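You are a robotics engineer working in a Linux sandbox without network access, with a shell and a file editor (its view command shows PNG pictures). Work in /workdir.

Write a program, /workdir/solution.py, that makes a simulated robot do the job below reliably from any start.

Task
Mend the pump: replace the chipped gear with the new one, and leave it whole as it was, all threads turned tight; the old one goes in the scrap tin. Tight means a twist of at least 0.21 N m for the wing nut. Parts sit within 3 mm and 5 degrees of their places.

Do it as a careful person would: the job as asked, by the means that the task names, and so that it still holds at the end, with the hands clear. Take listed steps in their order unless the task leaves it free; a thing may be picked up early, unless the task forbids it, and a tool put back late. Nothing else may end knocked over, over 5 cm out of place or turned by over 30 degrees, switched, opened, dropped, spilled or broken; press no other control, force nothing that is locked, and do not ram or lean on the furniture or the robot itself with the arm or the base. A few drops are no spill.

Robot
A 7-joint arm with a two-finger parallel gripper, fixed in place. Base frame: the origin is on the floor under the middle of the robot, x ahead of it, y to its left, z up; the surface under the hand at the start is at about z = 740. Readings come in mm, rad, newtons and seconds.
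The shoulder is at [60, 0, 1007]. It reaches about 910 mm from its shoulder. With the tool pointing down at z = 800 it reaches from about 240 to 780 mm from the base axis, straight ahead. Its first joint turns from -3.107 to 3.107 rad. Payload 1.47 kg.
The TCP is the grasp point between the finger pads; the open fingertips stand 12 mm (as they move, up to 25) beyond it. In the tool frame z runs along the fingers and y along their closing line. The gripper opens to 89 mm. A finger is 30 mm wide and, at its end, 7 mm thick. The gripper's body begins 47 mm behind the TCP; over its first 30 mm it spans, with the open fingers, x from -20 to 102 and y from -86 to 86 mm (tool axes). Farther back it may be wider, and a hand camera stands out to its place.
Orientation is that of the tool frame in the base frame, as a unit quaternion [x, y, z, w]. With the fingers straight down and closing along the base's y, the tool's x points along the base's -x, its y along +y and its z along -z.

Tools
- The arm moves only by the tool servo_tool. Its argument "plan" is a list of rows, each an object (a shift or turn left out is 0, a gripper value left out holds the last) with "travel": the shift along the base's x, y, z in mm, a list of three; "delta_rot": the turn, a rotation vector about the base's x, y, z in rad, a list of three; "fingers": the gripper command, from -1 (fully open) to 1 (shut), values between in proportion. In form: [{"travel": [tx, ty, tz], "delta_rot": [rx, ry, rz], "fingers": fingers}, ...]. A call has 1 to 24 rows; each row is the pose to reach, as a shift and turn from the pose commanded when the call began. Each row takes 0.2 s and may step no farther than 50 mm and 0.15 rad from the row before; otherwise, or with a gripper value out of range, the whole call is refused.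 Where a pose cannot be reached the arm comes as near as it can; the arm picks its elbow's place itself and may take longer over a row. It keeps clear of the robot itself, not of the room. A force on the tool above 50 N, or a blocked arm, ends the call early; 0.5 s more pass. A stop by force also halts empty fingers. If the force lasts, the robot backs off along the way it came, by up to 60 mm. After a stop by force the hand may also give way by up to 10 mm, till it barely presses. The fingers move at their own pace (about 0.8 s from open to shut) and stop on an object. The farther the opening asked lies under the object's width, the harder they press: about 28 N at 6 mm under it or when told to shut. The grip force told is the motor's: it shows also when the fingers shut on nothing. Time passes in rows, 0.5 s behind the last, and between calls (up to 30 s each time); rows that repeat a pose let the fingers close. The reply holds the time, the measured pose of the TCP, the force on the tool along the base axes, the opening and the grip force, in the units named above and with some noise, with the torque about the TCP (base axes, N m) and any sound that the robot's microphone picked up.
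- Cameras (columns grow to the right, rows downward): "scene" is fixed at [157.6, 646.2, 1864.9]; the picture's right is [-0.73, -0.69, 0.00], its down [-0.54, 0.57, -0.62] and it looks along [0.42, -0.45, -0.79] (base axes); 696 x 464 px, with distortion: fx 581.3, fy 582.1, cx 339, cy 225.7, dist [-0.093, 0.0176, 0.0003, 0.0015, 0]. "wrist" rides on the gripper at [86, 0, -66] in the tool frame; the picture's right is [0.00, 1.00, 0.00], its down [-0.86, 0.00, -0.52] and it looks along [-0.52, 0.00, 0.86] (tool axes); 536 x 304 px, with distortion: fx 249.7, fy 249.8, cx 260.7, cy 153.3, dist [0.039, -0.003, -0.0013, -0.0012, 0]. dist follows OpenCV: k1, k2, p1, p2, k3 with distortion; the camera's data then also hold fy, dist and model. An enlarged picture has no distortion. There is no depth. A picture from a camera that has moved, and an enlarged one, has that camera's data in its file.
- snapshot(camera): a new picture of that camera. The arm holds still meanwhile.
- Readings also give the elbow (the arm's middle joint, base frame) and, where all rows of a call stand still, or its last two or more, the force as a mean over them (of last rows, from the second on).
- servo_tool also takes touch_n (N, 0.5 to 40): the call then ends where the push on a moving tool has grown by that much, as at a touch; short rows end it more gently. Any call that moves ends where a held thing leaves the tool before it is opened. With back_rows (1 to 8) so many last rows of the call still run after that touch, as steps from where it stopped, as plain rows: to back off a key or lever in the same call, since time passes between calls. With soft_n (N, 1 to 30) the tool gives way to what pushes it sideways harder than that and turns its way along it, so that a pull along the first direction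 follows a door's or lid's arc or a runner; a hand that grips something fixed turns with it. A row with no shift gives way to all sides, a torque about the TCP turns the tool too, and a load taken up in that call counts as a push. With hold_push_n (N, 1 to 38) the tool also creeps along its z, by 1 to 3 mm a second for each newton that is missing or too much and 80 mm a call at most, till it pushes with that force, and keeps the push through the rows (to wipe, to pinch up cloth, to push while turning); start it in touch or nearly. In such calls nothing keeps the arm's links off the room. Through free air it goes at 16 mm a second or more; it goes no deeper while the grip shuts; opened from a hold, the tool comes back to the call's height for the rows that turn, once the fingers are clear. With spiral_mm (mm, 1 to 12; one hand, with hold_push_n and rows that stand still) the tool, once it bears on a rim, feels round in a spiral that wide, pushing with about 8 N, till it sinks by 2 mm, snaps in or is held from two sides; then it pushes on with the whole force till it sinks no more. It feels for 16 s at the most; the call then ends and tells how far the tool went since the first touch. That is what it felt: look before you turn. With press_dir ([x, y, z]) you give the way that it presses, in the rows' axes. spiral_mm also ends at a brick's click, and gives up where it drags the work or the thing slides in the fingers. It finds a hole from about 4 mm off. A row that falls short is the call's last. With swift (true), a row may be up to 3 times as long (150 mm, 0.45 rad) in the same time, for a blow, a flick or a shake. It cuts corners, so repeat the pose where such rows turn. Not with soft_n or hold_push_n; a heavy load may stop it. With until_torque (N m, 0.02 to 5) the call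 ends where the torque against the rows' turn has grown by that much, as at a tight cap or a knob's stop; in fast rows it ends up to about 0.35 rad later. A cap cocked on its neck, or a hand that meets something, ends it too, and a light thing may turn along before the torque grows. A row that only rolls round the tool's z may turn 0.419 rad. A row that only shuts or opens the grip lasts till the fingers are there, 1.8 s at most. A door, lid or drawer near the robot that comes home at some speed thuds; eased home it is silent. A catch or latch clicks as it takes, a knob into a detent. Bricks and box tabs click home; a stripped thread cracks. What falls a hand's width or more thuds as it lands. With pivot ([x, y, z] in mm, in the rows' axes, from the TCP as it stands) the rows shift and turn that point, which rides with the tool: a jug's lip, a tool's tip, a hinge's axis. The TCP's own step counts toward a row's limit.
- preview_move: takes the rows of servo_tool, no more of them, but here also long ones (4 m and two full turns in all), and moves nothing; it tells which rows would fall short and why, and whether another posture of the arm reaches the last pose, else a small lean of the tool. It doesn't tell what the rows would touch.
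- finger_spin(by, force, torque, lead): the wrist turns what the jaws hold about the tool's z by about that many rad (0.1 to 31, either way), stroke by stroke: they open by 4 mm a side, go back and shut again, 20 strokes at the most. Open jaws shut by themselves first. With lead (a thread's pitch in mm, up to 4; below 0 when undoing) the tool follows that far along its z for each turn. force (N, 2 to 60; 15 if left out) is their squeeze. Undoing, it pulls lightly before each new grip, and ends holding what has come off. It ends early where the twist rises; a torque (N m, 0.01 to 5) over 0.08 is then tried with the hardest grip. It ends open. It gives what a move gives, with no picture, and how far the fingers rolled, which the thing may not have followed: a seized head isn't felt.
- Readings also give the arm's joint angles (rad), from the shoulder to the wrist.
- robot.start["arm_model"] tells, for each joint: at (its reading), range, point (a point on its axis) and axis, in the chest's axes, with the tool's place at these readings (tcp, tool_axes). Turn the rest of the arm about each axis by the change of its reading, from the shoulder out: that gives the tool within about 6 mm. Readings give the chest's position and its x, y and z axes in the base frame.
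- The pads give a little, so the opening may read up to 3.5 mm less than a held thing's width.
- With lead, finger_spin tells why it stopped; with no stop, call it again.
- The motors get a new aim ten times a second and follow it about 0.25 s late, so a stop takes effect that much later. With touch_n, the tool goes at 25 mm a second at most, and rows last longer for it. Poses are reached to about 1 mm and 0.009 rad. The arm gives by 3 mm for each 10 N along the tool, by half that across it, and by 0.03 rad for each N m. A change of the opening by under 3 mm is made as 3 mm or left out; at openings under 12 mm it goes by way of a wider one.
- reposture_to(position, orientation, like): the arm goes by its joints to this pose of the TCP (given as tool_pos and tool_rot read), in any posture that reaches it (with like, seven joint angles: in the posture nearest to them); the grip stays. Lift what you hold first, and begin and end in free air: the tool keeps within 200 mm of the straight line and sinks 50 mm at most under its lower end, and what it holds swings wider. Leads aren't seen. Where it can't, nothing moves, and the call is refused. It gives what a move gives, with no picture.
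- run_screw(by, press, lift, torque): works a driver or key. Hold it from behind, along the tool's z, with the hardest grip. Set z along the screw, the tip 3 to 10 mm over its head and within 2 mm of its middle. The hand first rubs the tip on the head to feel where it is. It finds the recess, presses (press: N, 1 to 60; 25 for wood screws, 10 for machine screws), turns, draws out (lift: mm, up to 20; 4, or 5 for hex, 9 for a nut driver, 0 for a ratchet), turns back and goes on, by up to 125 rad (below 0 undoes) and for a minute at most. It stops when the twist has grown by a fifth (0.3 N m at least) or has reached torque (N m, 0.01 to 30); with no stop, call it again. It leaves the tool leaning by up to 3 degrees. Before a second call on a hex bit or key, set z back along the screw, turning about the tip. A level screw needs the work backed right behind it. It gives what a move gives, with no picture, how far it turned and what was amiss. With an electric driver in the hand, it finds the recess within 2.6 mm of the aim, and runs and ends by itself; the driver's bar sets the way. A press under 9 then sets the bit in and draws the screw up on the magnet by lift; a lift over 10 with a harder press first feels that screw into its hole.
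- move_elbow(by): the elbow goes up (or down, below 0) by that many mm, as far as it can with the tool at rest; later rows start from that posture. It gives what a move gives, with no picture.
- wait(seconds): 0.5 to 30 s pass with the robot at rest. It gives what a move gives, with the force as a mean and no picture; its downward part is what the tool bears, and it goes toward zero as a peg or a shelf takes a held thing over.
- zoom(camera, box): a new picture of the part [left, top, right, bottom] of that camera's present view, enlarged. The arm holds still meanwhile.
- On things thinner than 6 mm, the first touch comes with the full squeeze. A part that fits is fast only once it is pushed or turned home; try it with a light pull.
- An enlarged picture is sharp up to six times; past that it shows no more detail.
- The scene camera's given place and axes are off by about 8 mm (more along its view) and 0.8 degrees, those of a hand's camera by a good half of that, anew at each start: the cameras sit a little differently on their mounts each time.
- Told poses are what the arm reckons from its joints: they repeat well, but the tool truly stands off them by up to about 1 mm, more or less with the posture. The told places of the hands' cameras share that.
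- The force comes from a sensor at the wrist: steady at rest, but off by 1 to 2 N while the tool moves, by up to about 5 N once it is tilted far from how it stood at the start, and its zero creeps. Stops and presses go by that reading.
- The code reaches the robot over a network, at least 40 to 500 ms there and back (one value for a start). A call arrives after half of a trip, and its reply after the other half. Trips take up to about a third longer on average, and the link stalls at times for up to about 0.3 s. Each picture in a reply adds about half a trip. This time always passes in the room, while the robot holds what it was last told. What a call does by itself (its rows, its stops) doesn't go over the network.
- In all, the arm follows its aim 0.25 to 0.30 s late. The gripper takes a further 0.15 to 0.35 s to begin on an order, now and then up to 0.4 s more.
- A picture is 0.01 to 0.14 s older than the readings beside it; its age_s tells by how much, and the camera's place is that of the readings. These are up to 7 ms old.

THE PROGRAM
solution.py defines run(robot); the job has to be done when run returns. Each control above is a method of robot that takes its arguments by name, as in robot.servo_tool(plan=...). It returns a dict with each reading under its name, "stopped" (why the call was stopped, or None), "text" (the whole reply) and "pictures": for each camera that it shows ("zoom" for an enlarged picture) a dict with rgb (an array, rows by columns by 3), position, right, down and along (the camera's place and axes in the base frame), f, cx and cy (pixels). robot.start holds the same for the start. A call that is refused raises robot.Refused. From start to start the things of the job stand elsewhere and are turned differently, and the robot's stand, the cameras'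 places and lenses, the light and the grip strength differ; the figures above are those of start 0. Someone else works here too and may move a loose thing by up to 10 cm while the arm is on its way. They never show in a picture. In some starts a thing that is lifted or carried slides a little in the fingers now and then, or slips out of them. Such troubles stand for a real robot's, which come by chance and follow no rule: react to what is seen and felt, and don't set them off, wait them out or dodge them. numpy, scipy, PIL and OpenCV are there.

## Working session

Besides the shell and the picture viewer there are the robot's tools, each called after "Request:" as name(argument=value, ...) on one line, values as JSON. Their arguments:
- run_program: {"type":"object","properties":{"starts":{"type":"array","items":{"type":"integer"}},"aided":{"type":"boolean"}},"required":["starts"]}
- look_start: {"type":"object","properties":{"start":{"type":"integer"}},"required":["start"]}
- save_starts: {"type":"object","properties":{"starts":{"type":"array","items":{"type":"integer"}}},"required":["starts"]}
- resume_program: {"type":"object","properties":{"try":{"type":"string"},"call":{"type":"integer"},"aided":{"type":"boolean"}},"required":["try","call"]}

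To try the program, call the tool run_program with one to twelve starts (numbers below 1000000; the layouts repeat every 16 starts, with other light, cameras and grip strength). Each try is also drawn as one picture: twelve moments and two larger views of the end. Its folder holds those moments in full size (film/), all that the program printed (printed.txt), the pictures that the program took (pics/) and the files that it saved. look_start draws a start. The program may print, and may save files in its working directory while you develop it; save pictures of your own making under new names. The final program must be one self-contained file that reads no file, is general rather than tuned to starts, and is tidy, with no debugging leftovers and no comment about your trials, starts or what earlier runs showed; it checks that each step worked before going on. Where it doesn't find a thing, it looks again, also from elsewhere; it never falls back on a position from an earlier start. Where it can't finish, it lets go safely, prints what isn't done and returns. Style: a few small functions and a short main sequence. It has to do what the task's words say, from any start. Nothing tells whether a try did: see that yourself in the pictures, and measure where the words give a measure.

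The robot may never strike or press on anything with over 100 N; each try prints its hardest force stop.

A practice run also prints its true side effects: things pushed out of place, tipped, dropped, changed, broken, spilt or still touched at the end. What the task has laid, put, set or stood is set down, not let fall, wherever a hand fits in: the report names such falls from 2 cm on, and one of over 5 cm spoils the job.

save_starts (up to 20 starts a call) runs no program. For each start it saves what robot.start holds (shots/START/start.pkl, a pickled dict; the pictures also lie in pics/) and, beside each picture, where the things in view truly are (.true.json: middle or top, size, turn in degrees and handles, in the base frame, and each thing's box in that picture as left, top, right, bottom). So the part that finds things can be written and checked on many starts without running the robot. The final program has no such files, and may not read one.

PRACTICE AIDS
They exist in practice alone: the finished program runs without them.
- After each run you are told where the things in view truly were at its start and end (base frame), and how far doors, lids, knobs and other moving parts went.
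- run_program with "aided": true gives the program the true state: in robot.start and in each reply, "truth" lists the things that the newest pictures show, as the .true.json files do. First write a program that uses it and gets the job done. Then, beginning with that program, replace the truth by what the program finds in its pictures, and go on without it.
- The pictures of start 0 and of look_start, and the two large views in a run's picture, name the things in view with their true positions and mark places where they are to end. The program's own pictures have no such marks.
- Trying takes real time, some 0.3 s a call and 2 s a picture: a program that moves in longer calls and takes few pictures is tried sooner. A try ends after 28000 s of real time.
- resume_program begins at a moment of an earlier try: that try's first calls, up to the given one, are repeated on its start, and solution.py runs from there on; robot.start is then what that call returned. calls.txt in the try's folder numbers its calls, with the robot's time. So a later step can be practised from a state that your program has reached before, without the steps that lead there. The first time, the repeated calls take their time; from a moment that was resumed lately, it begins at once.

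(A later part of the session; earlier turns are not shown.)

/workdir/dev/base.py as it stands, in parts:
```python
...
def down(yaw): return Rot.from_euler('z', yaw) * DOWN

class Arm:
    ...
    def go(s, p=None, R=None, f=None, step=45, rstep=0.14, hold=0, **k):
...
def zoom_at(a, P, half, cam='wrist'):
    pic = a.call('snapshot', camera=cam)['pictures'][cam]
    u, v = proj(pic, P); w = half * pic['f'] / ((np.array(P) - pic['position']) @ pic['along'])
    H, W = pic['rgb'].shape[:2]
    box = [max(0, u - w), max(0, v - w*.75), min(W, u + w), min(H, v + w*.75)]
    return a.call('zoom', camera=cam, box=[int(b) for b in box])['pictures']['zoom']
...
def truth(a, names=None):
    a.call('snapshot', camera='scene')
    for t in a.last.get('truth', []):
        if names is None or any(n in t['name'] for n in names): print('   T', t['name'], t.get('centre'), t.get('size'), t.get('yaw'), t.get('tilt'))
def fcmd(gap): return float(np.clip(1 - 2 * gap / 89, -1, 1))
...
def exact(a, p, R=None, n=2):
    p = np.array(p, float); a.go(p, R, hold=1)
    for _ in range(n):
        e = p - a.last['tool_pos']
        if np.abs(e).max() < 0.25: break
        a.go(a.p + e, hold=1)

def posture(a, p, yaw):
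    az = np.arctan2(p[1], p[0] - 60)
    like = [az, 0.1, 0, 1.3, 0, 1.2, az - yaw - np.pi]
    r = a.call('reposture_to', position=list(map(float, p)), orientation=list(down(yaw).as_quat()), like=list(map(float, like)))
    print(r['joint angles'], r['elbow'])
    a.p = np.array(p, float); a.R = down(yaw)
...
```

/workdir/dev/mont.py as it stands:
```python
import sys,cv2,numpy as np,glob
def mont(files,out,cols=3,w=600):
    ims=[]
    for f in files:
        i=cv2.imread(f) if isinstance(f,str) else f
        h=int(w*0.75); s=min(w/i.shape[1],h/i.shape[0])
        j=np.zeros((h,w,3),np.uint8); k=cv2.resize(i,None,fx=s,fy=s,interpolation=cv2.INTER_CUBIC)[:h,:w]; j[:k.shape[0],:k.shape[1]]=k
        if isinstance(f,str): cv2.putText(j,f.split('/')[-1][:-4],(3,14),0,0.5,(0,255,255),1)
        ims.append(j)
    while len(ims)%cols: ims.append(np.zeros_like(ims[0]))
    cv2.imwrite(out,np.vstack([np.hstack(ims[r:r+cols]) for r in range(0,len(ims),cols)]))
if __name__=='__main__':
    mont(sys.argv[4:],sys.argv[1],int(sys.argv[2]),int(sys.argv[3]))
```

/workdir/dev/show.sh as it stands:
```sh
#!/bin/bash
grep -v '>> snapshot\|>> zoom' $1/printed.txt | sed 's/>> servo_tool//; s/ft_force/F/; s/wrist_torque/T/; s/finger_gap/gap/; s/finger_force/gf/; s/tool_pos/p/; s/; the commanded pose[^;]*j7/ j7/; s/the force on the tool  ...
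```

```bash
cd /workdir; dev/show.sh runs/008_start1 190 > /tmp/o.txt; head -24 /tmp/o.txt; grep -n "T wing" /tmp/o.txt | head -70 | awk '{print $1,$5,$6,$7,$11,$12}' | paste - - ; python3 dev/mont.py dev/m1.png 4 480 $(ls runs/008_start1/pics/*zoom*.png)
```

```text
 {} | 61.3; p: [635.2, 230.7, 930.3]; F: [0.2, 0.2, 0.0]; T: [-0.03, 0.02, 0.01]; gap: 75.6; gf: 0.1 j7 -2.64
>> reposture_to {'position': [600.0, 230.0, 950.0], 'orientation': [np.float64(0.7071067811865476), np.float64(-0.7071067811865475), np.float64(0.0), np.float64(0.0)], 'like': [0.40265465355
[0.45, 0.412, -0.059, 1.546, 0.024, 1.185, 1.958] [210.1, 68.9, 1254.9]
 {} | 69.0; p: [634.9, 281.7, 900.4]; F: [0.2, 0.1, -0.2]; T: [-0.01, 0.04, 0.01]; gap: 14.1; gf: 0.0 j7 2.02
 {} | 70.3; p: [635.0, 281.6, 841.3]; F: [0.4, 0.2, 0.2]; T: [-0.03, 0.06, 0.02]; gap: 14.1; gf: 0.1 j7 2.02
 {} | 72.0; p: [634.8, 281.9, 841.8]; F: [-0.3, 0.1, 0.3]; mean force: [-0.04, -0.01, 0.2]; T: [-0.01, 0.05, 0.02]; gap: 3.0; gf: 25.6 j7 2.02
 {} | 73.0; p: [634.8, 281.9, 841.8]; F: [0.8, 0.6, -1.9]; T: [-0.04, 0.03, 0.02]; gap: 3.0; gf: 25.5 j7 2.02
 {} | 74.9; p: [634.9, 282.2, 842.3]; F: [-0.4, 0.2, -2.4]; mean force: [-0.08, 0.37, -2.76]; T: [-0.03, 0.04, 0.04]; gap: 3.0; gf: 25.0 j7 0.57
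 {} | 77.3; p: [634.9, 282.2, 842.6]; F: [0.5, 0.3, -3.0]; mean force: [0.21, -0.04, -2.87]; T: [-0.07, 0.08, 0.04]; gap: 3.0; gf: 25.4 j7 -0.88
 {} | 78.8; p: [634.9, 282.2, 842.6]; F: [0.9, 0.2, -5.3]; mean force: [1.03, 0.3, -4.99]; T: [0.03, 0.05, 0.03]; gap: 3.0; gf: 25.8 j7 -0.88
   T wing nut [635.0, 282.0, 813.0] [30.0, 14.0, 18.0] 90.0 0
   T wing nut [635.0, 178.0, 813.0] [30.0, 14.0, 18.0] -90.0 0
 {} | 79.9; p: [634.9, 282.2, 842.6]; F: [-0.7, -0.8, 0.0]; T: [-0.01, 0.12, 0.02]; gap: 3.0; gf: 25.5 j7 -0.88
 {} | 81.6; p: [634.8, 282.2, 842.5]; F: [0.6, 0.1, -0.4]; mean force: [0.26, -0.09, -0.45]; T: [-0.03, 0.09, 0.01]; gap: 14.1; gf: 0.1 j7 -0.88
 {} | 82.5; p: [634.8, 282.3, 851.4]; F: [0.2, 0.2, -0.2]; T: [-0.04, 0.02, 0.02]; gap: 14.1; gf: 0.0 j7 -0.88
 {} | 85.2; p: [635.6, 282.2, 851.7]; F: [0.3, 0.2, 0.0]; mean force: [0.18, 0.02, -0.15]; T: [-0.04, 0.04, 0.01]; gap: 14.1; gf: 0.0 j7 2.02
 {} | 86.3; p: [635.0, 281.6, 842.2]; F: [0.3, 0.2, 0.0]; T: [-0.04, 0.04, 0.0]; gap: 14.1; gf: 0.0 j7 2.02
 {} | 88.0; p: [634.8, 281.6, 842.2]; F: [-0.2, 0.1, 0.0]; mean force: [0.02, 0.19, 0.02]; T: [-0.04, 0.05, -0.02]; gap: 3.0; gf: 25.0 j7 2.02
 {} | 88.9; p: [634.8, 281.6, 842.2]; F: [0.7, 0.6, -2.0]; T: [-0.04, 0.03, -0.01]; gap: 3.0; gf: 25.2 j7 2.02
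 {} | 90.8; p: [635.2, 282.0, 842.5]; F: [-0.1, -0.1, -2.5]; mean force: [0.33, 0.28, -2.77]; T: [-0.03, 0.09, 0.02]; gap: 3.0; gf: 25.6 j7 0.57
 {} | 92.7; p: [634.9, 282.3, 842.7]; F: [0.0, 0.1, -2.7]; mean force: [0.27, 0.48, -2.82]; T: [-0.04, 0.06, 0.03]; gap: 3.0; gf: 25.6 j7 -0.87
 {} | 94.2; p: [634.9, 282.3, 842.7]; F: [0.8, 0.5, -5.4]; mean force: [1.01, 0.62, -4.95]; T: [0.01, 0.06, 0.0]; gap: 3.0; gf: 24.9 j7 -0.87
   T wing nut [635.0, 282.0, 814.0] [30.0, 14.0, 18.0] -90.0 0
   T wing nut [635.0, 178.0, 813.0] [30.0, 14.0, 18.0] -90.0 0
11: [635.0, 282.0, 813.0] 90.0 0	12: [635.0, 178.0, 813.0] -90.0 0
23: [635.0, 282.0, 814.0] -90.0 0	24: [635.0, 178.0, 813.0] -90.0 0
35: [635.0, 282.0, 814.0] 90.0 0	36: [635.0, 178.0, 813.0] -90.0 0
47: [635.0, 282.0, 815.0] -90.0 0	48: [635.0, 178.0, 813.0] -90.0 0
59: [635.0, 282.0, 815.0] 90.0 0	60: [635.0, 178.0, 813.0] -90.0 0
71: [635.0, 282.0, 816.0] -90.0 0	72: [635.0, 178.0, 813.0] -90.0 0
83: [635.0, 282.0, 816.0] 90.0 0	84: [635.0, 178.0, 813.0] -90.0 0
95: [635.0, 282.0, 817.0] -90.0 0	96: [635.0, 178.0, 813.0] -90.0 0
107: [635.0, 282.0, 817.0] 90.0 0	108: [635.0, 178.0, 813.0] -90.0 0
119: [635.0, 282.0, 818.0] -90.0 0	120: [635.0, 178.0, 813.0] -90.0 0
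131: [635.0, 282.0, 818.0] 90.0 0	132: [635.0, 178.0, 813.0] -90.0 0
143: [635.0, 282.0, 819.0] -90.0 0	144: [635.0, 178.0, 813.0] -90.0 0
155: [635.0, 282.0, 823.0] 90.0 0	156: [635.0, 178.0, 813.0] -90.0 0
172: [680.0, 352.0, 758.0] -61.0 90	173: [635.0, 178.0, 813.0] 90.0 0
184: [680.0, 352.0, 758.0] -61.0 90	185: [635.0, 178.0, 814.0] -90.0 0
196: [680.0, 352.0, 758.0] -61.0 90	197: [635.0, 178.0, 814.0] 90.0 0
208: [680.0, 352.0, 758.0] -61.0 90	209: [635.0, 178.0, 815.0] -90.0 0
220: [680.0, 352.0, 758.0] -61.0 90	221: [635.0, 178.0, 815.0] 90.0 0
232: [680.0, 352.0, 758.0] -61.0 90	233: [635.0, 178.0, 816.0] -90.0 0
244: [680.0, 352.0, 758.0] -61.0 90	245: [635.0, 178.0, 816.0] 90.0 0
256: [680.0, 352.0, 758.0] -61.0 90	257: [635.0, 178.0, 817.0] -90.0 0
268: [680.0, 352.0, 758.0] -61.0 90	269: [635.0, 178.0, 817.0] 90.0 0
280: [680.0, 352.0, 758.0] -61.0 90	281: [635.0, 178.0, 818.0] -90.0 0
292: [680.0, 352.0, 758.0] -61.0 90	293: [635.0, 178.0, 818.0] 90.0 0
304: [680.0, 352.0, 758.0] -61.0 90	305: [635.0, 178.0, 819.0] -90.0 0
316: [680.0, 352.0, 758.0] -61.0 90	317: [635.0, 177.0, 822.0] 90.0 0
330: [680.0, 352.0, 758.0] -61.0 90	331: [618.0, 465.0, 761.0] 90.0 0
```

View /workdir/dev/m1.png

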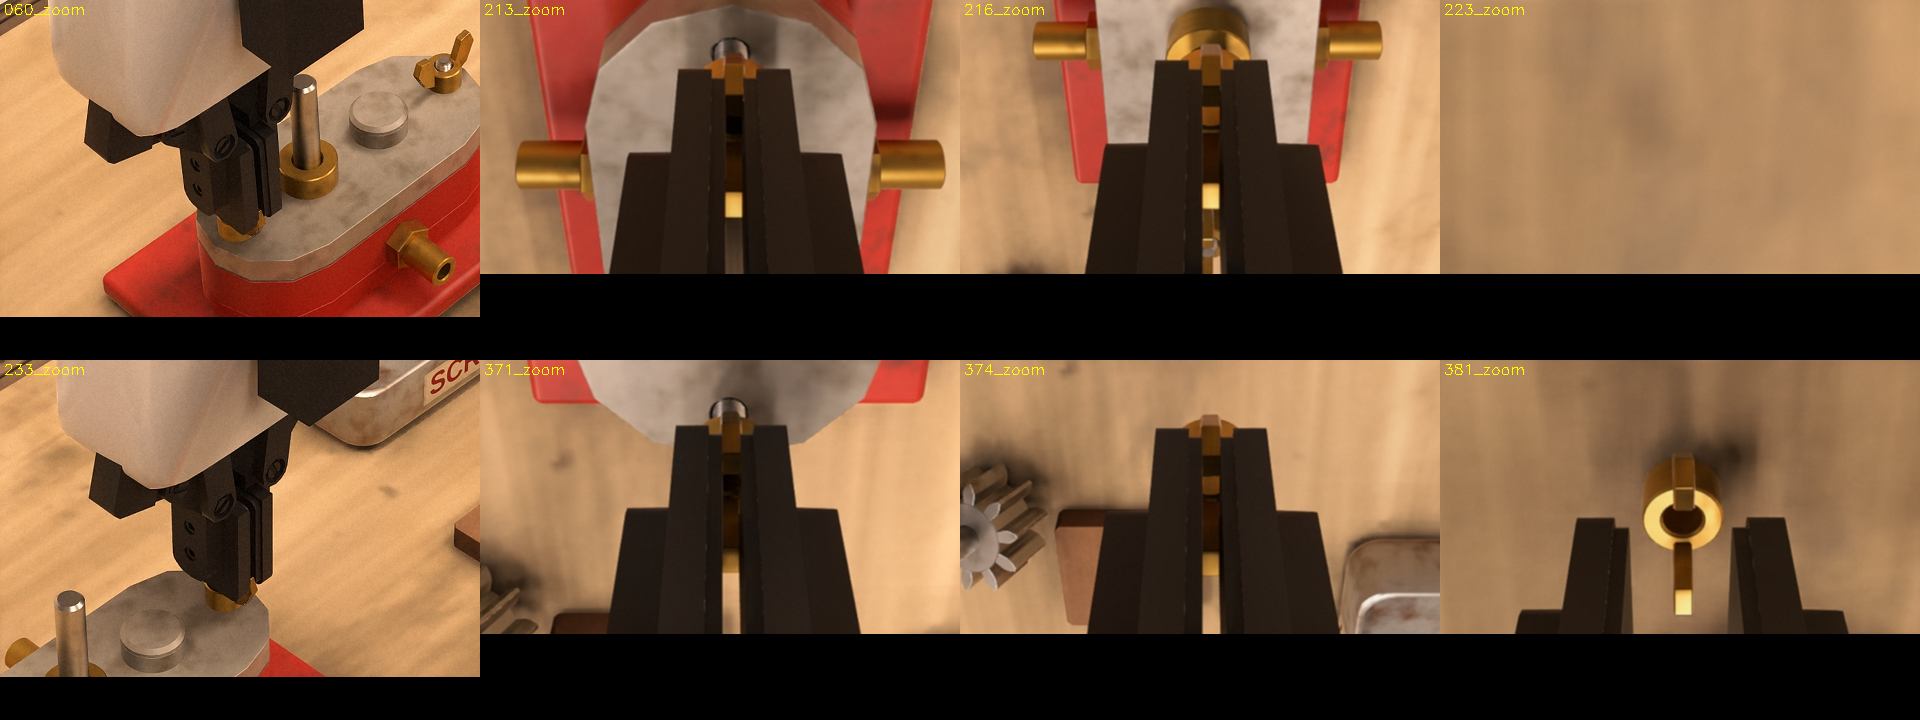

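```bash
cd /workdir; cat dev/base.py > solution.py; cat >> solution.py <<'EOF'
def run(robot):
    a = Arm(robot)
    Y = -0.5*np.pi
    a.go([560,400,860]); a.go([560,400,920])
    posture(a, [600,230,950], Y)
    a.go([635,230,900], f=fcmd(76)); zoom_at(a, [635,230,810], 70)
    a.go([635,230,860]); exact(a, [635,230,818]); a.go(f=1, hold=3)
    a.go([635,230,890], step=3)
    zoom_at(a, [635,230,870], 70); zoom_at(a, [635,230,850], 90, 'scene')
    a.go([470,230,890]); a.go([470,230,790]); a.go([470,230,750], touch_n=3, step=2); a.go(f=fcmd(76), hold=3); a.go([470,230,900])
    a.go([635,230,900], down(0), f=-1); a.go([700,230,890]); zoom_at(a, [635,230,795], 70)
    zoom_at(a, [635,212,795], 30); zoom_at(a, [635,230,800], 70, 'scene')
    truth(a)
    a.go([635,212,900], down(Y), f=fcmd(24)); exact(a, [635,212,821.5]); a.go(f=1, hold=3); zoom_at(a, [635,212,795], 35)
    a.go([635,212,880], step=3); zoom_at(a, [635,212,850], 35); zoom_at(a, [635,212,850], 60, 'scene')
    truth(a)
    a.go([740,-20,880]); a.go([740,-20,830]); a.go([740,-20,800], touch_n=2, step=2); a.go(f=fcmd(30), hold=3); a.go([740,-20,880]); zoom_at(a, [740,-20,770], 70)
    a.go([635,230,900], down(0), f=-1); a.go([700,230,890]); zoom_at(a, [635,230,795], 70); zoom_at(a, [635,220,790], 35)
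    a.go([635,230,890], down(Y)); zoom_at(a, [635,220,790], 45)
    a.go([635,230,890], down(-np.pi)); zoom_at(a, [635,220,790], 45)
    a.go([635,230,890], down(-1.5*np.pi)); zoom_at(a, [635,220,790], 45)
    truth(a)
EOF
tail -3 runs/008_start1/calls.txt
```

```text
352 495.5 s servo_tool
353 497.1 s servo_tool
354 497.3 s snapshot
```

Request:
resume_program(try="008_start1", call=314, aided=true)

```text
start 1: the program ran to its end; ended at 527 s after 64 calls; force stops 0; side effects: gp body was pushed out of place; picture: runs/009_start1/film.png
truly, at the start (base frame, mm): new gear middle [553.0, 67.0, 773.0], turned 121.0 degrees; pump cover middle [635.0, 230.0, 804.0], turned -90.0 degrees; belt pulley middle [635.0, 248.0, 828.0], turned -90.0 degrees; wing nut middle [635.0, 282.0, 813.0], turned -90.0 degrees; wing nut middle [635.0, 178.0, 813.0], turned -90.0 degrees; yellow shaft cap middle [635.0, 248.0, 851.0], turned -90.0 degrees; tin top [740.0, -20.0, 756.0], turned -90.0 degrees
truly, at the end (base frame, mm): drive gear middle [623.0, 401.0, 809.0], turned -150.0 degrees; new gear middle [553.0, 68.0, 773.0], turned 121.0 degrees; pump cover middle [608.0, 392.0, 804.0], turned -150.0 degrees; belt pulley middle [676.0, 456.0, 766.0], turned -131.0 degrees; wing nut middle [717.0, 365.0, 758.0], turned -84.0 degrees; wing nut middle [563.0, 366.0, 818.0], turned -7.0 degrees; yellow shaft cap middle [551.0, 430.0, 760.0], turned -41.0 degrees; tin top [740.0, -19.0, 756.0], turned -90.0 degrees; pump parts board middle [676.0, 231.0, 751.0], turned -90.0 degrees; pump body middle [608.0, 392.0, 784.0], turned -150.0 degrees; scrap tin middle [740.0, -19.0, 767.0], turned -90.0 degrees; gear pump leaflet middle [948.0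, 263.0, 873.0], turned -89.0 degrees
oom {'camera': 'wrist', 'box': [171, 63, 350, 197]} | 2.30 times; it has an f, cx and cy of its own
>> servo_tool {} | clock: 513.8; tool_pos: [634.2, 229.9, 900.4]; ft_force: [0.0, -0.1, -0.1]; wrist_torque: [0.0, 0.02, 0.0]; finger_gap: 88.9; finger_force: 0.1 j7 -2.69
>> servo_tool {} | clock: 514.9; tool_pos: [700.0, 230.1, 890.1]; ft_force: [0.5, 0.0, -0.2]; wrist_torque: [-0.01, 0.09, 0.0]; finger_gap: 88.9; finger_force: 0.0 j7 -2.73
>> snapshot {'camera': 'wrist'} | taken
>> zoom {'camera': 'wrist', 'box': [142, 0, 378, 132]} | 2.29 times; it has an f, cx and cy of its own
>> snapshot {'camera': 'wrist'} | taken
>> zoom {'camera': 'wrist', 'box': [186, 0, 301, 85]} | 3.69 times; it has an f, cx and cy of its own
>> servo_tool {} | clock: 518.9; tool_pos: [635.1, 230.2, 890.7]; ft_force: [0.4, 0.0, -0.4]; wrist_torque: [0.0, 0.08, 0.01]; finger_gap: 88.9; finger_force: 0.1 j7 -1.23
>> snapshot {'camera': 'wrist'} | taken
>> zoom {'camera': 'wrist', 'box': [201, 104, 318, 192]} | 3.49 times; it has an f, cx and cy of its own
>> servo_tool {} | clock: 522.5; tool_pos: [634.9, 230.0, 890.4]; ft_force: [0.5, 0.0, -0.1]; wrist_torque: [0.0, 0.09, 0.01]; finger_gap: 88.9; finger_force: 0.1 j7 0.25
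>> snapshot {'camera': 'wrist'} | taken
>> zoom {'camera': 'wrist', 'box': [213, 91, 333, 182]} | 3.38 times; it has an f, cx and cy of its own
>> servo_tool {} | clock: 526.1; tool_pos: [634.9, 229.8, 891.0]; ft_force: [0.4, -0.2, -0.5]; wrist_torque: [0.02, 0.07, 0.01]; finger_gap: 88.9; finger_force: 0.1 j7 1.71
>> snapshot {'camera': 'wrist'} | taken
>> zoom {'camera': 'wrist', 'box': [198, 79, 322, 171]} | 3.34 times; it has an f, cx and cy of its own
>> snapshot {'camera': 'scene'} | taken
   T drive gear [623.0, 401.0, 809.0] [42.0, 40.0, 86.0] -150.0 0
   T new gear [553.0, 68.0, 773.0] [42.0, 40.0, 44.0] 121.0 27
   T pump cover [608.0, 392.0, 804.0] [126.0, 58.0, 20.0] -150.0 0
   T belt pulley [676.0, 456.0, 766.0] [56.0, 56.0, 28.0] -131.0 0
   T wing nut [717.0, 365.0, 758.0] [30.0, 14.0, 18.0] -84.0 119
   T wing nut [563.0, 366.0, 818.0] [30.0, 14.0, 18.0] -7.0 0
   T yellow shaft cap [551.0, 430.0, 760.0] [22.0, 22.0, 16.0] -41.0 0
   T tin None [124.0, 94.0] -90.0 None
   T pump parts board [676.0, 231.0, 751.0] [780.0, 310.0, 22.0] -90.0 0
   T pump body [608.0, 392.0, 784.0] [160.0, 104.0, 64.0] -150.0 0
   T scrap tin [740.0, -19.0, 767.0] [130.0, 100.0, 30.0] -90.0 0
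   T gear pump leaflet [948.0, 263.0, 873.0] [420.0, 193.0, 265.0] -89.0 0
```

Request:
resume_program(try="008_start1", call=354, aided=true)

```text
start 1: the program ran to its end; ended at 579 s after 66 calls; force stops 0; side effects: none; picture: runs/010_start1/film.png
truly, at the start (base frame, mm): new gear middle [553.0, 67.0, 773.0], turned 121.0 degrees; pump cover middle [635.0, 230.0, 804.0], turned -90.0 degrees; belt pulley middle [635.0, 248.0, 828.0], turned -90.0 degrees; wing nut middle [635.0, 282.0, 813.0], turned -90.0 degrees; wing nut middle [635.0, 178.0, 813.0], turned -90.0 degrees; yellow shaft cap middle [635.0, 248.0, 851.0], turned -90.0 degrees; tin top [740.0, -20.0, 756.0], turned -90.0 degrees
truly, at the end (base frame, mm): drive gear middle [635.0, 247.0, 809.0], turned -90.0 degrees; new gear middle [553.0, 67.0, 773.0], turned 121.0 degrees; pump cover middle [470.0, 229.0, 750.0], turned -90.0 degrees; belt pulley middle [635.0, 399.0, 766.0], turned -90.0 degrees; wing nut middle [716.0, 363.0, 758.0], turned -84.0 degrees; wing nut middle [620.0, 460.0, 761.0], turned 82.0 degrees; yellow shaft cap middle [561.0, 401.0, 760.0], turned -90.0 degrees; chipped gear middle [740.0, -20.0, 778.0], turned -72.0 degrees; tin top [740.0, -20.0, 756.0], turned -90.0 degrees; pump body middle [635.0, 230.0, 784.0], turned -90.0 degrees; pump parts board middle [675.0, 230.0, 751.0], turned -90.0 degrees; scrap tin middle [740.0, -20.0, 767.0], turned -90.0 degrees; gear pump leaflet middle [948.0, 263.0, 873.0], turned -89.0 degrees
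has an f, cx and cy of its own
>> servo_tool {} | clock: 565.2; tool_pos: [634.1, 230.0, 899.7]; ft_force: [0.5, 0.0, -0.3]; wrist_torque: [-0.01, 0.09, 0.01]; finger_gap: 88.9; finger_force: 0.1 j7 -2.65
>> servo_tool {} | clock: 566.3; tool_pos: [699.7, 229.9, 889.3]; ft_force: [0.4, -0.1, 0.1]; wrist_torque: [0.01, 0.07, 0.01]; finger_gap: 88.9; finger_force: 0.0 j7 -2.70
>> snapshot {'camera': 'wrist'} | taken
>> zoom {'camera': 'wrist', 'box': [142, 0, 379, 134]} | 2.28 times; it has an f, cx and cy of its own
>> snapshot {'camera': 'wrist'} | taken
>> zoom {'camera': 'wrist', 'box': [187, 0, 302, 86]} | 3.64 times; it has an f, cx and cy of its own
>> servo_tool {} | clock: 570.5; tool_pos: [634.1, 230.4, 889.3]; ft_force: [0.3, -0.1, -0.1]; wrist_torque: [0.01, 0.06, -0.01]; finger_gap: 88.9; finger_force: 0.1 j7 -1.19
>> snapshot {'camera': 'wrist'} | taken
>> zoom {'camera': 'wrist', 'box': [203, 104, 322, 193]} | 3.44 times; it has an f, cx and cy of its own
>> servo_tool {} | clock: 574.2; tool_pos: [634.2, 230.5, 889.2]; ft_force: [0.3, 0.1, -0.3]; wrist_torque: [-0.03, 0.06, 0.0]; finger_gap: 88.9; finger_force: 0.0 j7 0.27
>> snapshot {'camera': 'wrist'} | taken
>> zoom {'camera': 'wrist', 'box': [212, 90, 334, 182]} | 3.34 times; it has an f, cx and cy of its own
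>> servo_tool {} | clock: 577.8; tool_pos: [633.6, 229.6, 889.0]; ft_force: [0.2, -0.2, -0.4]; wrist_torque: [0.04, 0.06, 0.01]; finger_gap: 88.9; finger_force: 0.1 j7 1.75
>> snapshot {'camera': 'wrist'} | taken
>> zoom {'camera': 'wrist', 'box': [197, 79, 321, 172]} | 3.31 times; it has an f, cx and cy of its own
>> snapshot {'camera': 'scene'} | taken
   T drive gear [635.0, 247.0, 809.0] [42.0, 40.0, 86.0] -90.0 0
   T new gear [553.0, 67.0, 773.0] [42.0, 40.0, 44.0] 121.0 27
   T pump cover [470.0, 229.0, 750.0] [126.0, 58.0, 20.0] -90.0 0
   T belt pulley [635.0, 399.0, 766.0] [56.0, 56.0, 28.0] -90.0 0
   T wing nut [716.0, 363.0, 758.0] [30.0, 14.0, 18.0] -84.0 119
   T wing nut [620.0, 460.0, 761.0] [30.0, 14.0, 18.0] 82.0 0
   T yellow shaft cap [561.0, 401.0, 760.0] [22.0, 22.0, 16.0] -90.0 0
   T chipped gear [740.0, -20.0, 778.0] [42.0, 40.0, 44.0] -72.0 0
   T tin None [124.0, 94.0] -90.0 None
   T pump body [635.0, 230.0, 784.0] [160.0, 104.0, 64.0] -90.0 0
   T pump parts board [675.0, 230.0, 751.0] [780.0, 310.0, 22.0] -90.0 0
   T scrap tin [740.0, -20.0, 767.0] [130.0, 100.0, 30.0] -90.0 0
   T gear pump leaflet [948.0, 263.0, 873.0] [420.0, 193.0, 265.0] -89.0 0
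```

```bash
cd /workdir; dev/show.sh runs/010_start1 200 | grep -v "T \(wing\|yellow\|tin\|scrap\|gear pump\|pump parts\|belt\|new\)" | sed -n '5,40p'; python3 dev/mont.py dev/m1.png 4 480 $(ls runs/010_start1/pics/*zoom*.png)
```

```text
 {} | 505.8; p: [634.4, 229.8, 899.9]; F: [0.4, -0.3, -0.1]; T: [0.04, 0.09, 0.01]; gap: 76.0; gf: 0.1 j7 -1.17
 {} | 507.4; p: [634.0, 229.4, 858.8]; F: [0.3, 0.0, -0.6]; T: [0.0, 0.05, 0.01]; gap: 76.0; gf: 0.0 j7 -1.19
 {} | 508.5; p: [635.4, 229.8, 817.6]; F: [0.5, -0.1, -0.2]; T: [0.01, 0.09, 0.0]; gap: 76.0; gf: 0.0 j7 -1.19
 {} | 509.6; p: [635.3, 230.0, 817.9]; F: [0.5, -0.2, -0.1]; T: [0.02, 0.11, 0.01]; gap: 76.0; gf: 0.1 j7 -1.19
 {} | 510.6; p: [634.4, 230.8, 819.0]; F: [0.7, -0.2, -0.6]; T: [0.01, 0.14, 0.0]; gap: 76.0; gf: 0.0 j7 -1.19
 {} | 512.8; p: [634.4, 230.0, 819.1]; F: [0.5, 0.0, -0.4]; mean force: [0.49, -0.1, 0.16]; T: [0.08, 0.07, 0.0]; gap: 58.1; gf: 27.9 j7 -1.19
 {} | 518.3; p: [635.1, 229.7, 890.0]; F: [0.4, 0.0, -1.9]; T: [0.0, 0.09, 0.01]; gap: 58.1; gf: 27.3 j7 -1.19
 {} | 520.9; p: [469.5, 229.7, 889.3]; F: [0.4, -0.2, -2.2]; T: [0.02, 0.08, 0.01]; gap: 58.1; gf: 27.4 j7 -1.05
 {} | 522.2; p: [470.4, 230.3, 789.8]; F: [0.6, -0.3, -2.1]; T: [0.03, 0.11, 0.01]; gap: 58.1; gf: 26.9 j7 -1.03
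 {'touch_n': 3} | 525.9; p: [470.2, 230.0, 765.2]; F: [0.5, 0.1, -2.0]; T: [-0.03, 0.09, 0.0]; gap: 58.1; gf: 27.6; stopped in row 15: touch j7 -1.02
 {} | 527.8; p: [470.3, 230.1, 765.1]; F: [0.8, -0.3, -0.2]; mean force: [0.59, -0.15, -0.38]; T: [0.02, 0.13, 0.01]; gap: 75.6; gf: 0.0 j7 -1.02
 {} | 529.1; p: [469.6, 229.9, 898.8]; F: [0.2, 0.1, -1.0]; T: [-0.02, 0.06, 0.0]; gap: 75.6; gf: 0.1 j7 -1.05
 {} | 532.2; p: [634.6, 229.8, 899.1]; F: [0.6, 0.0, -0.4]; T: [-0.01, 0.12, 0.0]; gap: 88.5; gf: 0.0 j7 -2.68
 {} | 533.4; p: [699.6, 230.4, 889.1]; F: [0.5, -0.3, -0.3]; T: [0.05, 0.09, 0.0]; gap: 88.5; gf: 0.0 j7 -2.72
   T drive gear [635.0, 247.0, 809.0] [42.0, 40.0, 86.0] -90.0 0
   T pump cover [470.0, 229.0, 750.0] [126.0, 58.0, 20.0] -90.0 0
   T chipped gear [635.0, 212.0, 788.0] [42.0, 40.0, 44.0] -72.0 0
   T pump body [635.0, 230.0, 784.0] [160.0, 104.0, 64.0] -90.0 0
 {} | 538.3; p: [634.7, 211.9, 899.2]; F: [0.1, 0.0, -0.3]; T: [0.0, 0.03, 0.01]; gap: 23.6; gf: 0.0 j7 -1.23
 {} | 539.6; p: [634.4, 211.6, 821.2]; F: [0.5, -0.1, -0.5]; T: [0.01, 0.1, 0.01]; gap: 23.6; gf: 0.0 j7 -1.24
 {} | 540.7; p: [635.4, 212.5, 821.6]; F: [0.5, -0.1, -0.4]; T: [0.02, 0.08, 0.01]; gap: 23.6; gf: 0.1 j7 -1.23
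 {} | 541.8; p: [634.4, 211.9, 821.5]; F: [0.4, -0.1, -0.4]; T: [0.0, 0.07, 0.0]; gap: 23.6; gf: 0.0 j7 -1.24
 {} | 543.9; p: [634.5, 212.0, 821.5]; F: [0.8, -0.1, -0.5]; mean force: [0.55, -0.13, -0.52]; T: [0.03, 0.1, 0.01]; gap: 9.9; gf: 28.0 j7 -1.24
 {} | 549.1; p: [634.5, 212.0, 879.6]; F: [0.3, 0.0, -1.8]; T: [-0.01, 0.06, 0.0]; gap: 9.9; gf: 27.8 j7 -1.23
   T drive gear [635.0, 247.0, 809.0] [42.0, 40.0, 86.0] -90.0 0
   T pump cover [470.0, 229.0, 750.0] [126.0, 58.0, 20.0] -90.0 0
   T chipped gear [635.0, 212.0, 846.0] [42.0, 40.0, 44.0] -72.0 0
   T pump body [635.0, 230.0, 784.0] [160.0, 104.0, 64.0] -90.0 0
 {} | 553.2; p: [740.4, -19.4, 880.5]; F: [0.4, 0.2, -1.9]; T: [-0.03, 0.07, 0.01]; gap: 9.9; gf: 28.1 j7 -1.64
 {} | 554.5; p: [740.2, -18.8, 830.1]; F: [0.0, 0.0, -2.1]; T: [0.0, 0.01, 0.01]; gap: 9.9; gf: 28.7 j7 -1.64
 {'touch_n': 2} | 557.5; p: [740.7, -19.8, 811.6]; F: [0.4, 0.2, -0.3]; T: [-0.02, 0.07, 0.02]; gap: 9.9; gf: 28.7; stopped in row 12: touch j7 -1.64
 {} | 560.2; p: [739.8, -20.8, 810.6]; F: [0.4, -0.2, -0.5]; mean force: [0.5, -0.04, -0.23]; T: [0.0, 0.09, 0.01]; gap: 30.0; gf: 0.1 j7 -1.64
 {} | 561.5; p: [739.0, -20.2, 879.2]; F: [0.3, -0.1, 0.0]; T: [0.02, 0.07, 0.0]; gap: 30.0; gf: 0.0 j7 -1.63
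 {} | 565.2; p: [634.1, 230.0, 899.7]; F: [0.5, 0.0, -0.3]; T: [-0.01, 0.09, 0.01]; gap: 88.9; gf: 0.1 j7 -2.65
 {} | 566.3; p: [699.7, 229.9, 889.3]; F: [0.4, -0.1, 0.1]; T: [0.01, 0.07, 0.01]; gap: 88.9; gf: 0.0 j7 -2.70
 {} | 570.5; p: [634.1, 230.4, 889.3]; F: [0.3, -0.1, -0.1]; T: [0.01, 0.06, -0.01]; gap: 88.9; gf: 0.1 j7 -1.19
```

View /workdir/dev/m1.png

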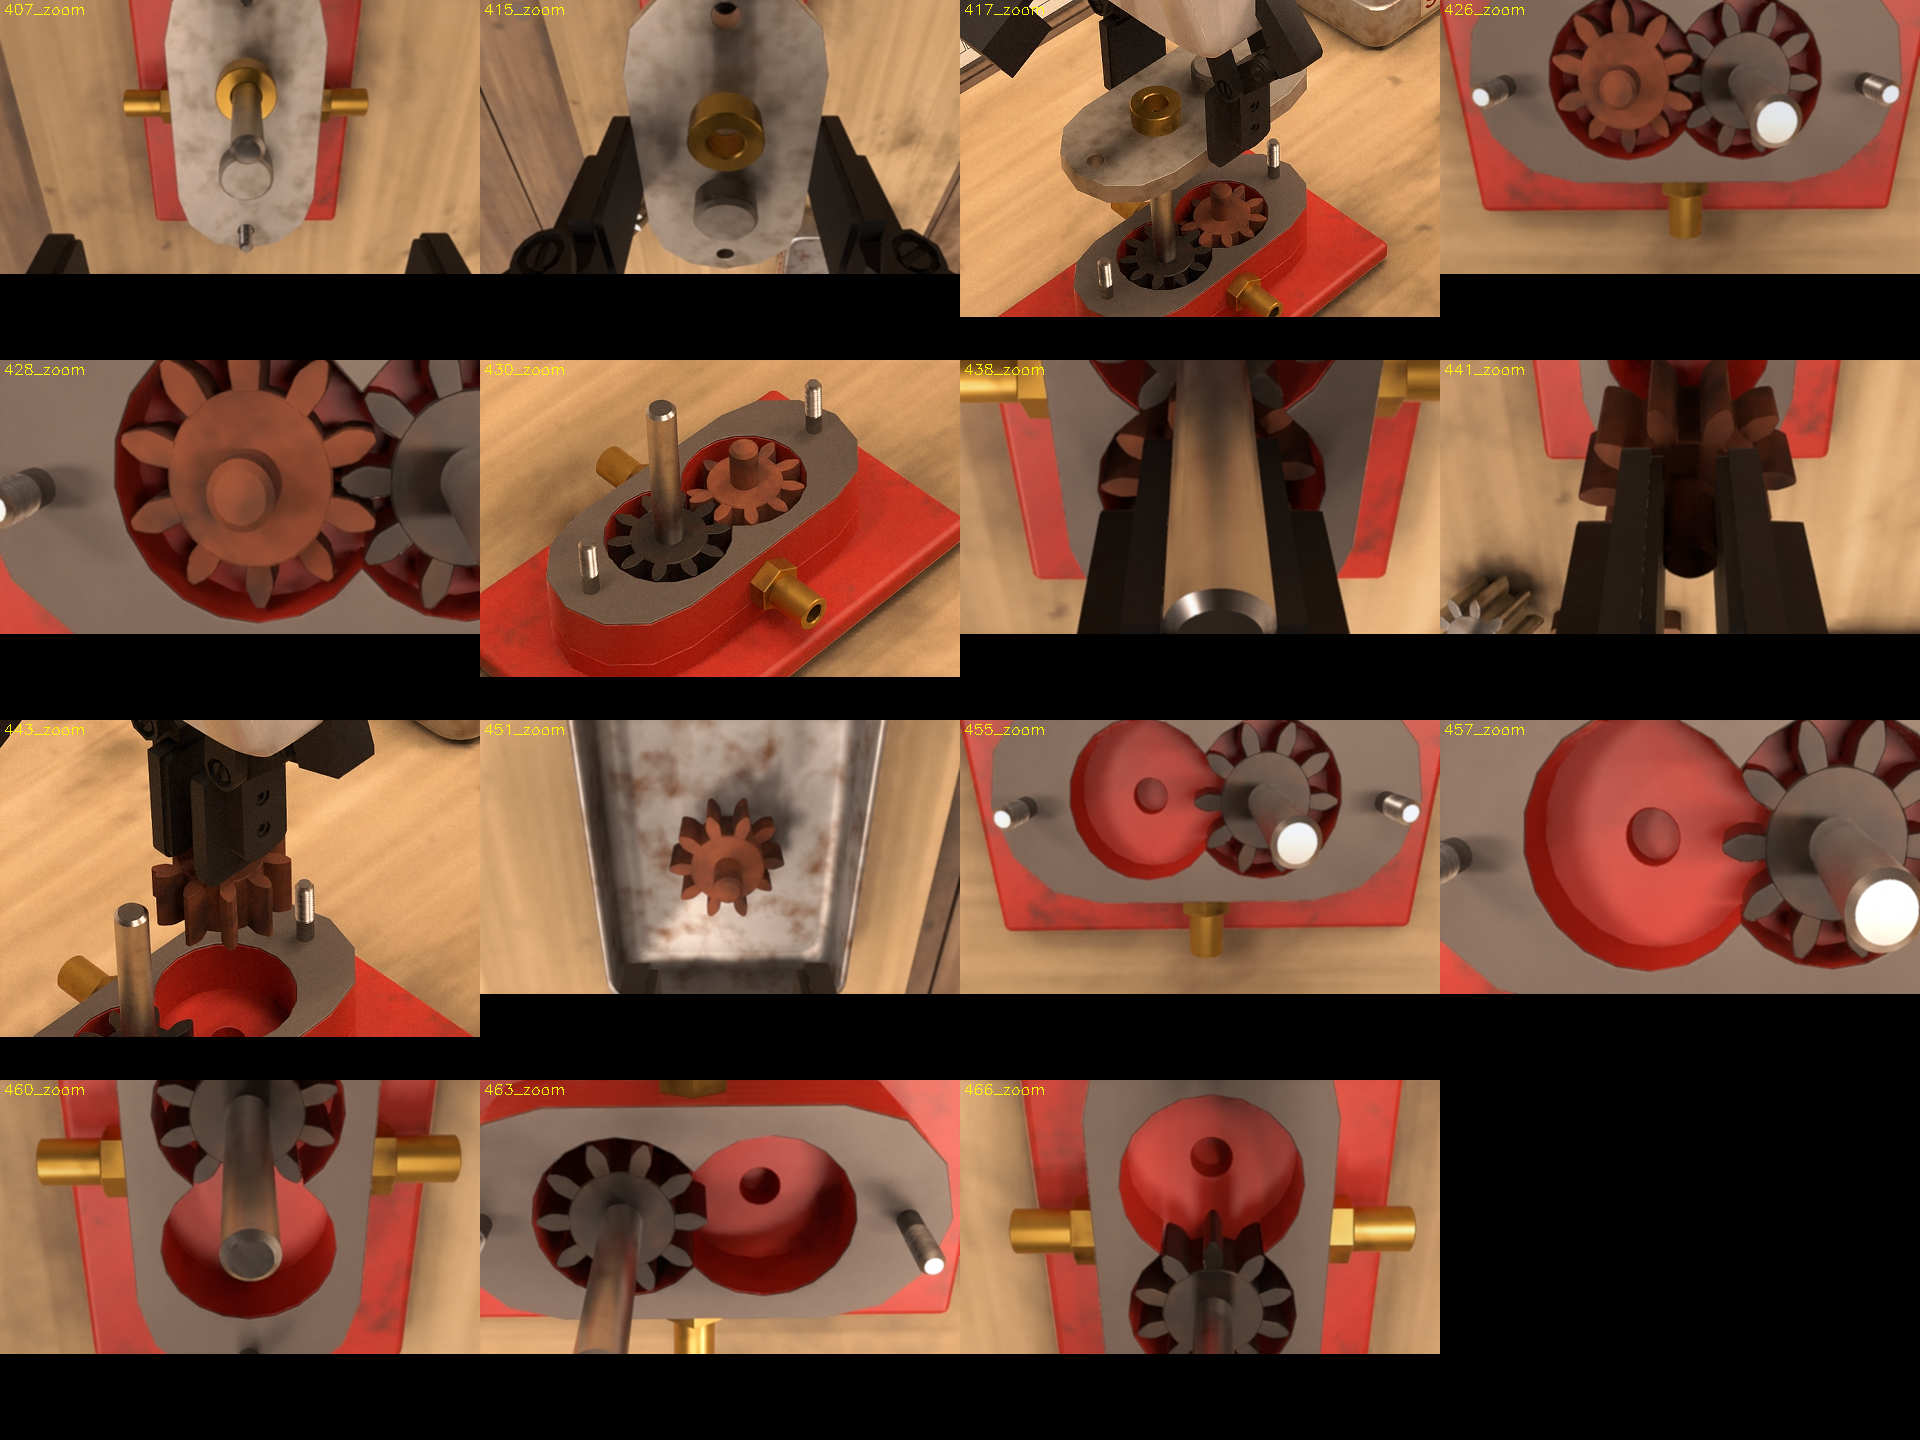

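```bash
cd /workdir; cat > dev/aided.py <<'EOF'
import numpy as np, cv2
from scipy.spatial.transform import Rotation as Rot
PI = np.pi
DOWN = Rot.from_quat([0, 1, 0, 0])
UP = np.array([0, 0, 1.])
def tip(gap): return float(np.interp(gap, [0,8,14,22,30,40,56,70,89], [24.6,25.1,25.5,25.5,25.1,24.3,21.9,19,12.3]))
def brief(r):
    return '; '.join(l for l in r['text'].split('\n') if not l.startswith(('chest', 'elbow', 'joint angles', 'tool_rot', 'joints allow')))
class Arm:
    def __init__(s, robot):
        s.r = robot; s.last = robot.start; s.yaw = 0.; s.sync(); s.seen = {}
    def call(s, name, **k):
        r = getattr(s.r, name)(**k)
        if 'clock' in r['text']:
            s.last = r
            print('>>', name, {a: b for a, b in k.items() if a not in ('plan', 'position', 'orientation', 'like')}, '|', brief(r), 'yaw %.0f' % np.degrees(s.myaw()))
        return r
    def myaw(s):
        x = Rot.from_quat(s.last['tool_rot']).apply([-1, 0, 0]); y = np.arctan2(x[1], x[0])
        return y + 2*PI*np.round((s.yaw - y) / 2 / PI)
    def sync(s):
        s.p = np.array(s.last['tool_pos'], float); s.yaw = s.myaw()
    def posture(s, p, yaw):
        az = np.arctan2(p[1], p[0] - 60)
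        s.yaw = yaw
        s.call('reposture_to', position=list(map(float, p)), orientation=list((Rot.from_euler('z', yaw) * DOWN).as_quat()), like=[az, 0.1, 0, 1.3, 0, 1.2, az - yaw - PI])
        s.p = np.array(p, float)
    def go(s, p=None, yaw=None, gap=None, step=40, rstep=None, hold=0, **k):
        p = s.p if p is None else np.array(p, float); yaw = s.yaw if yaw is None else yaw
        d = p - s.p; dy = yaw - s.yaw
        rstep = rstep or (0.4 if not d.any() else 0.14)
        n = max(1, int(np.ceil(max(np.linalg.norm(d) / step, abs(dy) / rstep))))
        done = 0
        while done < n:
            m = min(24 - hold, n - done)
            if abs(dy * m / n) > 3.2: m = int(3.1 * n / abs(dy))
            rows = [dict(travel=list(d * i / n), delta_rot=[0, 0, dy * i / n]) for i in range(1, m + 1)]
            rows += [dict(rows[-1]) for _ in range(hold)]
            if gap is not None: rows[0]['fingers'] = float(np.clip(1 - 2 * gap / 89, -1, 1))
            y0 = s.yaw; s.yaw = y0 + dy * m / n / 2
            r = s.call('servo_tool', plan=rows, **k)
            if r['stopped'] or 'out of reach' in r['text'] or 'hold_push_n' in k:
                s.sync(); return r
            s.p = s.p + d * m / n; s.yaw = y0 + dy * m / n
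            done += m
        return r
    def look(s):
        out = {}
        for cam in ('scene', 'wrist'):
            for t in s.call('snapshot', camera=cam).get('truth', []):
                if 'centre' in t: out[(t['name'], tuple(t['centre']))] = t
        for k, t in out.items():
            if (k, t.get('yaw'), t.get('tilt')) not in s.seen and 'yaw' in t:
                s.seen[(k, t['yaw'], t['tilt'])] = 1; print('      T', t['name'], t['centre'], t['yaw'], t['tilt'])
        return list(out.values())
    def find(s, name, near=None):
        ts = [t for t in s.look() if t['name'] == name]
        if near is not None: ts.sort(key=lambda t: np.linalg.norm(np.array(t['centre'][:2]) - near[:2]))
        return np.array(ts[0]['centre']), np.radians(ts[0]['yaw']), ts[0]['tilt']
def at(p, z): return np.array([p[0], p[1], z], float)
HIGH = 895
def over(a, p, yaw, gap=None, z=HIGH):
    a.go(at(a.p, max(z, a.p[2]))); a.go(at(p, z), yaw, gap=gap)
def pick(a, name, p, yaw, tipz, width, z=HIGH, extra=16):
    print('== pick', name)
    over(a, p, yaw, width + extra, z)
    q, qy, _ = a.find(name, p)
    if np.linalg.norm(q[:2] - p[:2]) > 3: print('MOVED', name, p, q); a.go(at(q, z)); p = q
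    a.go(at(p, tipz + tip(width) + 15)); a.go(at(p, tipz + tip(width)), step=8, hold=1); a.go(gap=0, hold=2)
    a.look()
def lift(a, z, step=4):
    a.go(at(a.p, z), step=step); a.look()
def park(a, p, yaw, zt, width, z=HIGH):
    a.go(at(p, z), yaw); a.look(); a.go(at(p, zt + 8)); a.look(); a.go(at(p, zt - 6), step=2, touch_n=2); a.go(gap=width + 14, hold=2); a.go(at(p, zt + 40)); a.look()
YA, YB = -PI/2, -1.5*PI
def undo(a, s):
    over(a, s, YB, 14)
    z = 842.
    for k in range(20):
        a.go(at(s, z), hold=1); a.go(gap=0, hold=1); a.go(yaw=YA)
        r = a.go(at(s, z + 3), hold=2)
        z += .5
        if r['ft_force'][2] > -2: break
        a.go(at(s, z), gap=14, hold=2); a.go(at(s, z + 9)); a.go(yaw=YB)
    lift(a, 870)
def screw(a, s):
    a.go(at(s, 870), YA); a.look(); a.go(at(s, 858), hold=1); a.go(at(s, 844), step=1.5, touch_n=2); a.look()
    z = a.p[2]
    for k in range(20):
        a.go(at(s, z - 1), hold=1)
        r = a.go(yaw=YB, until_torque=0.2, rstep=0.3 if k < 10 else 0.15)
        if r['stopped']:
            a.call('wait', seconds=0.5); a.look()
            for i in range(12):
                r = a.go(yaw=a.yaw - 0.04, hold=2)
                if abs(r['wrist_torque'][2]) > 0.4: break
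            a.look()
            break
        if k < 3: a.go(at(s, z + 2), hold=2); a.look()
        z = max(z - .5, 842)
        a.go(at(s, z), gap=14, hold=2); a.go(at(s, z + 9)); a.go(yaw=YA); a.go(at(s, z), hold=1); a.go(gap=0, hold=1)
    a.go(gap=14, hold=2); a.go(at(s, 870)); a.look()
def run(robot):
    a = Arm(robot)
    c, _, _ = a.find('pump cover')
    a.posture([450, c[1] * .7, 1000], YA)
    c, _, _ = a.find('pump cover')
    shaft, idler, s1, s2 = [c + [0, u, 0] for u in (18, -18, 52, -52)]
    P = dict(cap=c + [-85, 125, 0], pulley=c + [-65, 190, 0], n1=c + [-165, 150, 0], n2=c + [-165, 200, 0], cover=c + [-170, 40, 0])
    pick(a, 'yellow shaft cap', shaft, YA, 845, 22); lift(a, HIGH); park(a, P['cap'], YA, 754 + 25.5, 22)
    pick(a, 'belt pulley', shaft, YA, 826, 56); lift(a, HIGH); park(a, P['pulley'], YA, 764 + 22, 56)
    undo(a, s1); park(a, P['n1'], YA, 752.8 + 25, 3, 870)
    undo(a, s2); a.go(at(s2, HIGH)); park(a, P['n2'], YA, 752.8 + 25, 3)
    pick(a, 'pump cover', c, YA, 796, 58); lift(a, 885); park(a, P['cover'], YA, 742 + 21.5, 58, 885)
    pick(a, 'chipped gear', idler, YA, 796, 10); lift(a, 870)
    t, _, _ = a.find('scrap tin')
    if t[0] > 750: t[0] -= 25
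    park(a, t, YA, 786 + 25.3, 10, 870)
    g, gy, gt = a.find('new gear')
    pick(a, 'new gear', g, YA, g[2] + 8, 10, 870); g, gy, gt = a.find('new gear'); lift(a, 870)
    dy = (np.radians(-72) - gy + PI/10) % (PI/5) - PI/10
    a.go(at(idler, 870), YA + dy); a.look(); a.go(at(idler, 846), hold=1); a.go(at(idler, 816), step=2, touch_n=3); a.look(); a.go(gap=24, hold=2); a.go(at(idler, 870)); a.look()
    pick(a, 'pump cover', P['cover'], YA, 742, 58); lift(a, 885, 20)
    a.go(at(c, 885)); a.look(); a.go(at(c, 812), step=3, touch_n=4); a.look(); a.go(gap=76, hold=2); a.go(at(c, 870)); a.look()
    for n, s in (('n1', s1), ('n2', s2)):
        pick(a, 'wing nut', P[n], YA, 752.8, 3); lift(a, HIGH, 20); a.go(at(s, HIGH)); screw(a, s)
    pick(a, 'belt pulley', P['pulley'], YA, 764, 56); lift(a, HIGH, 20)
    a.go(at(shaft, HIGH)); a.look(); a.go(at(shaft, 843), step=3, touch_n=4); a.look(); a.go(gap=76, hold=2); a.go(at(shaft, HIGH)); a.look()
    pick(a, 'yellow shaft cap', P['cap'], YA, 754, 22); lift(a, HIGH, 20)
    a.go(at(shaft, HIGH)); a.look(); a.go(at(shaft, 862), step=2, touch_n=25); a.look(); a.go(gap=40, hold=2); a.go(at(shaft, HIGH)); a.go(at(c - [150, 0, 0], 950)); a.look()
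EOF
cp dev/aided.py solution.py
```

```text
(no output)
```

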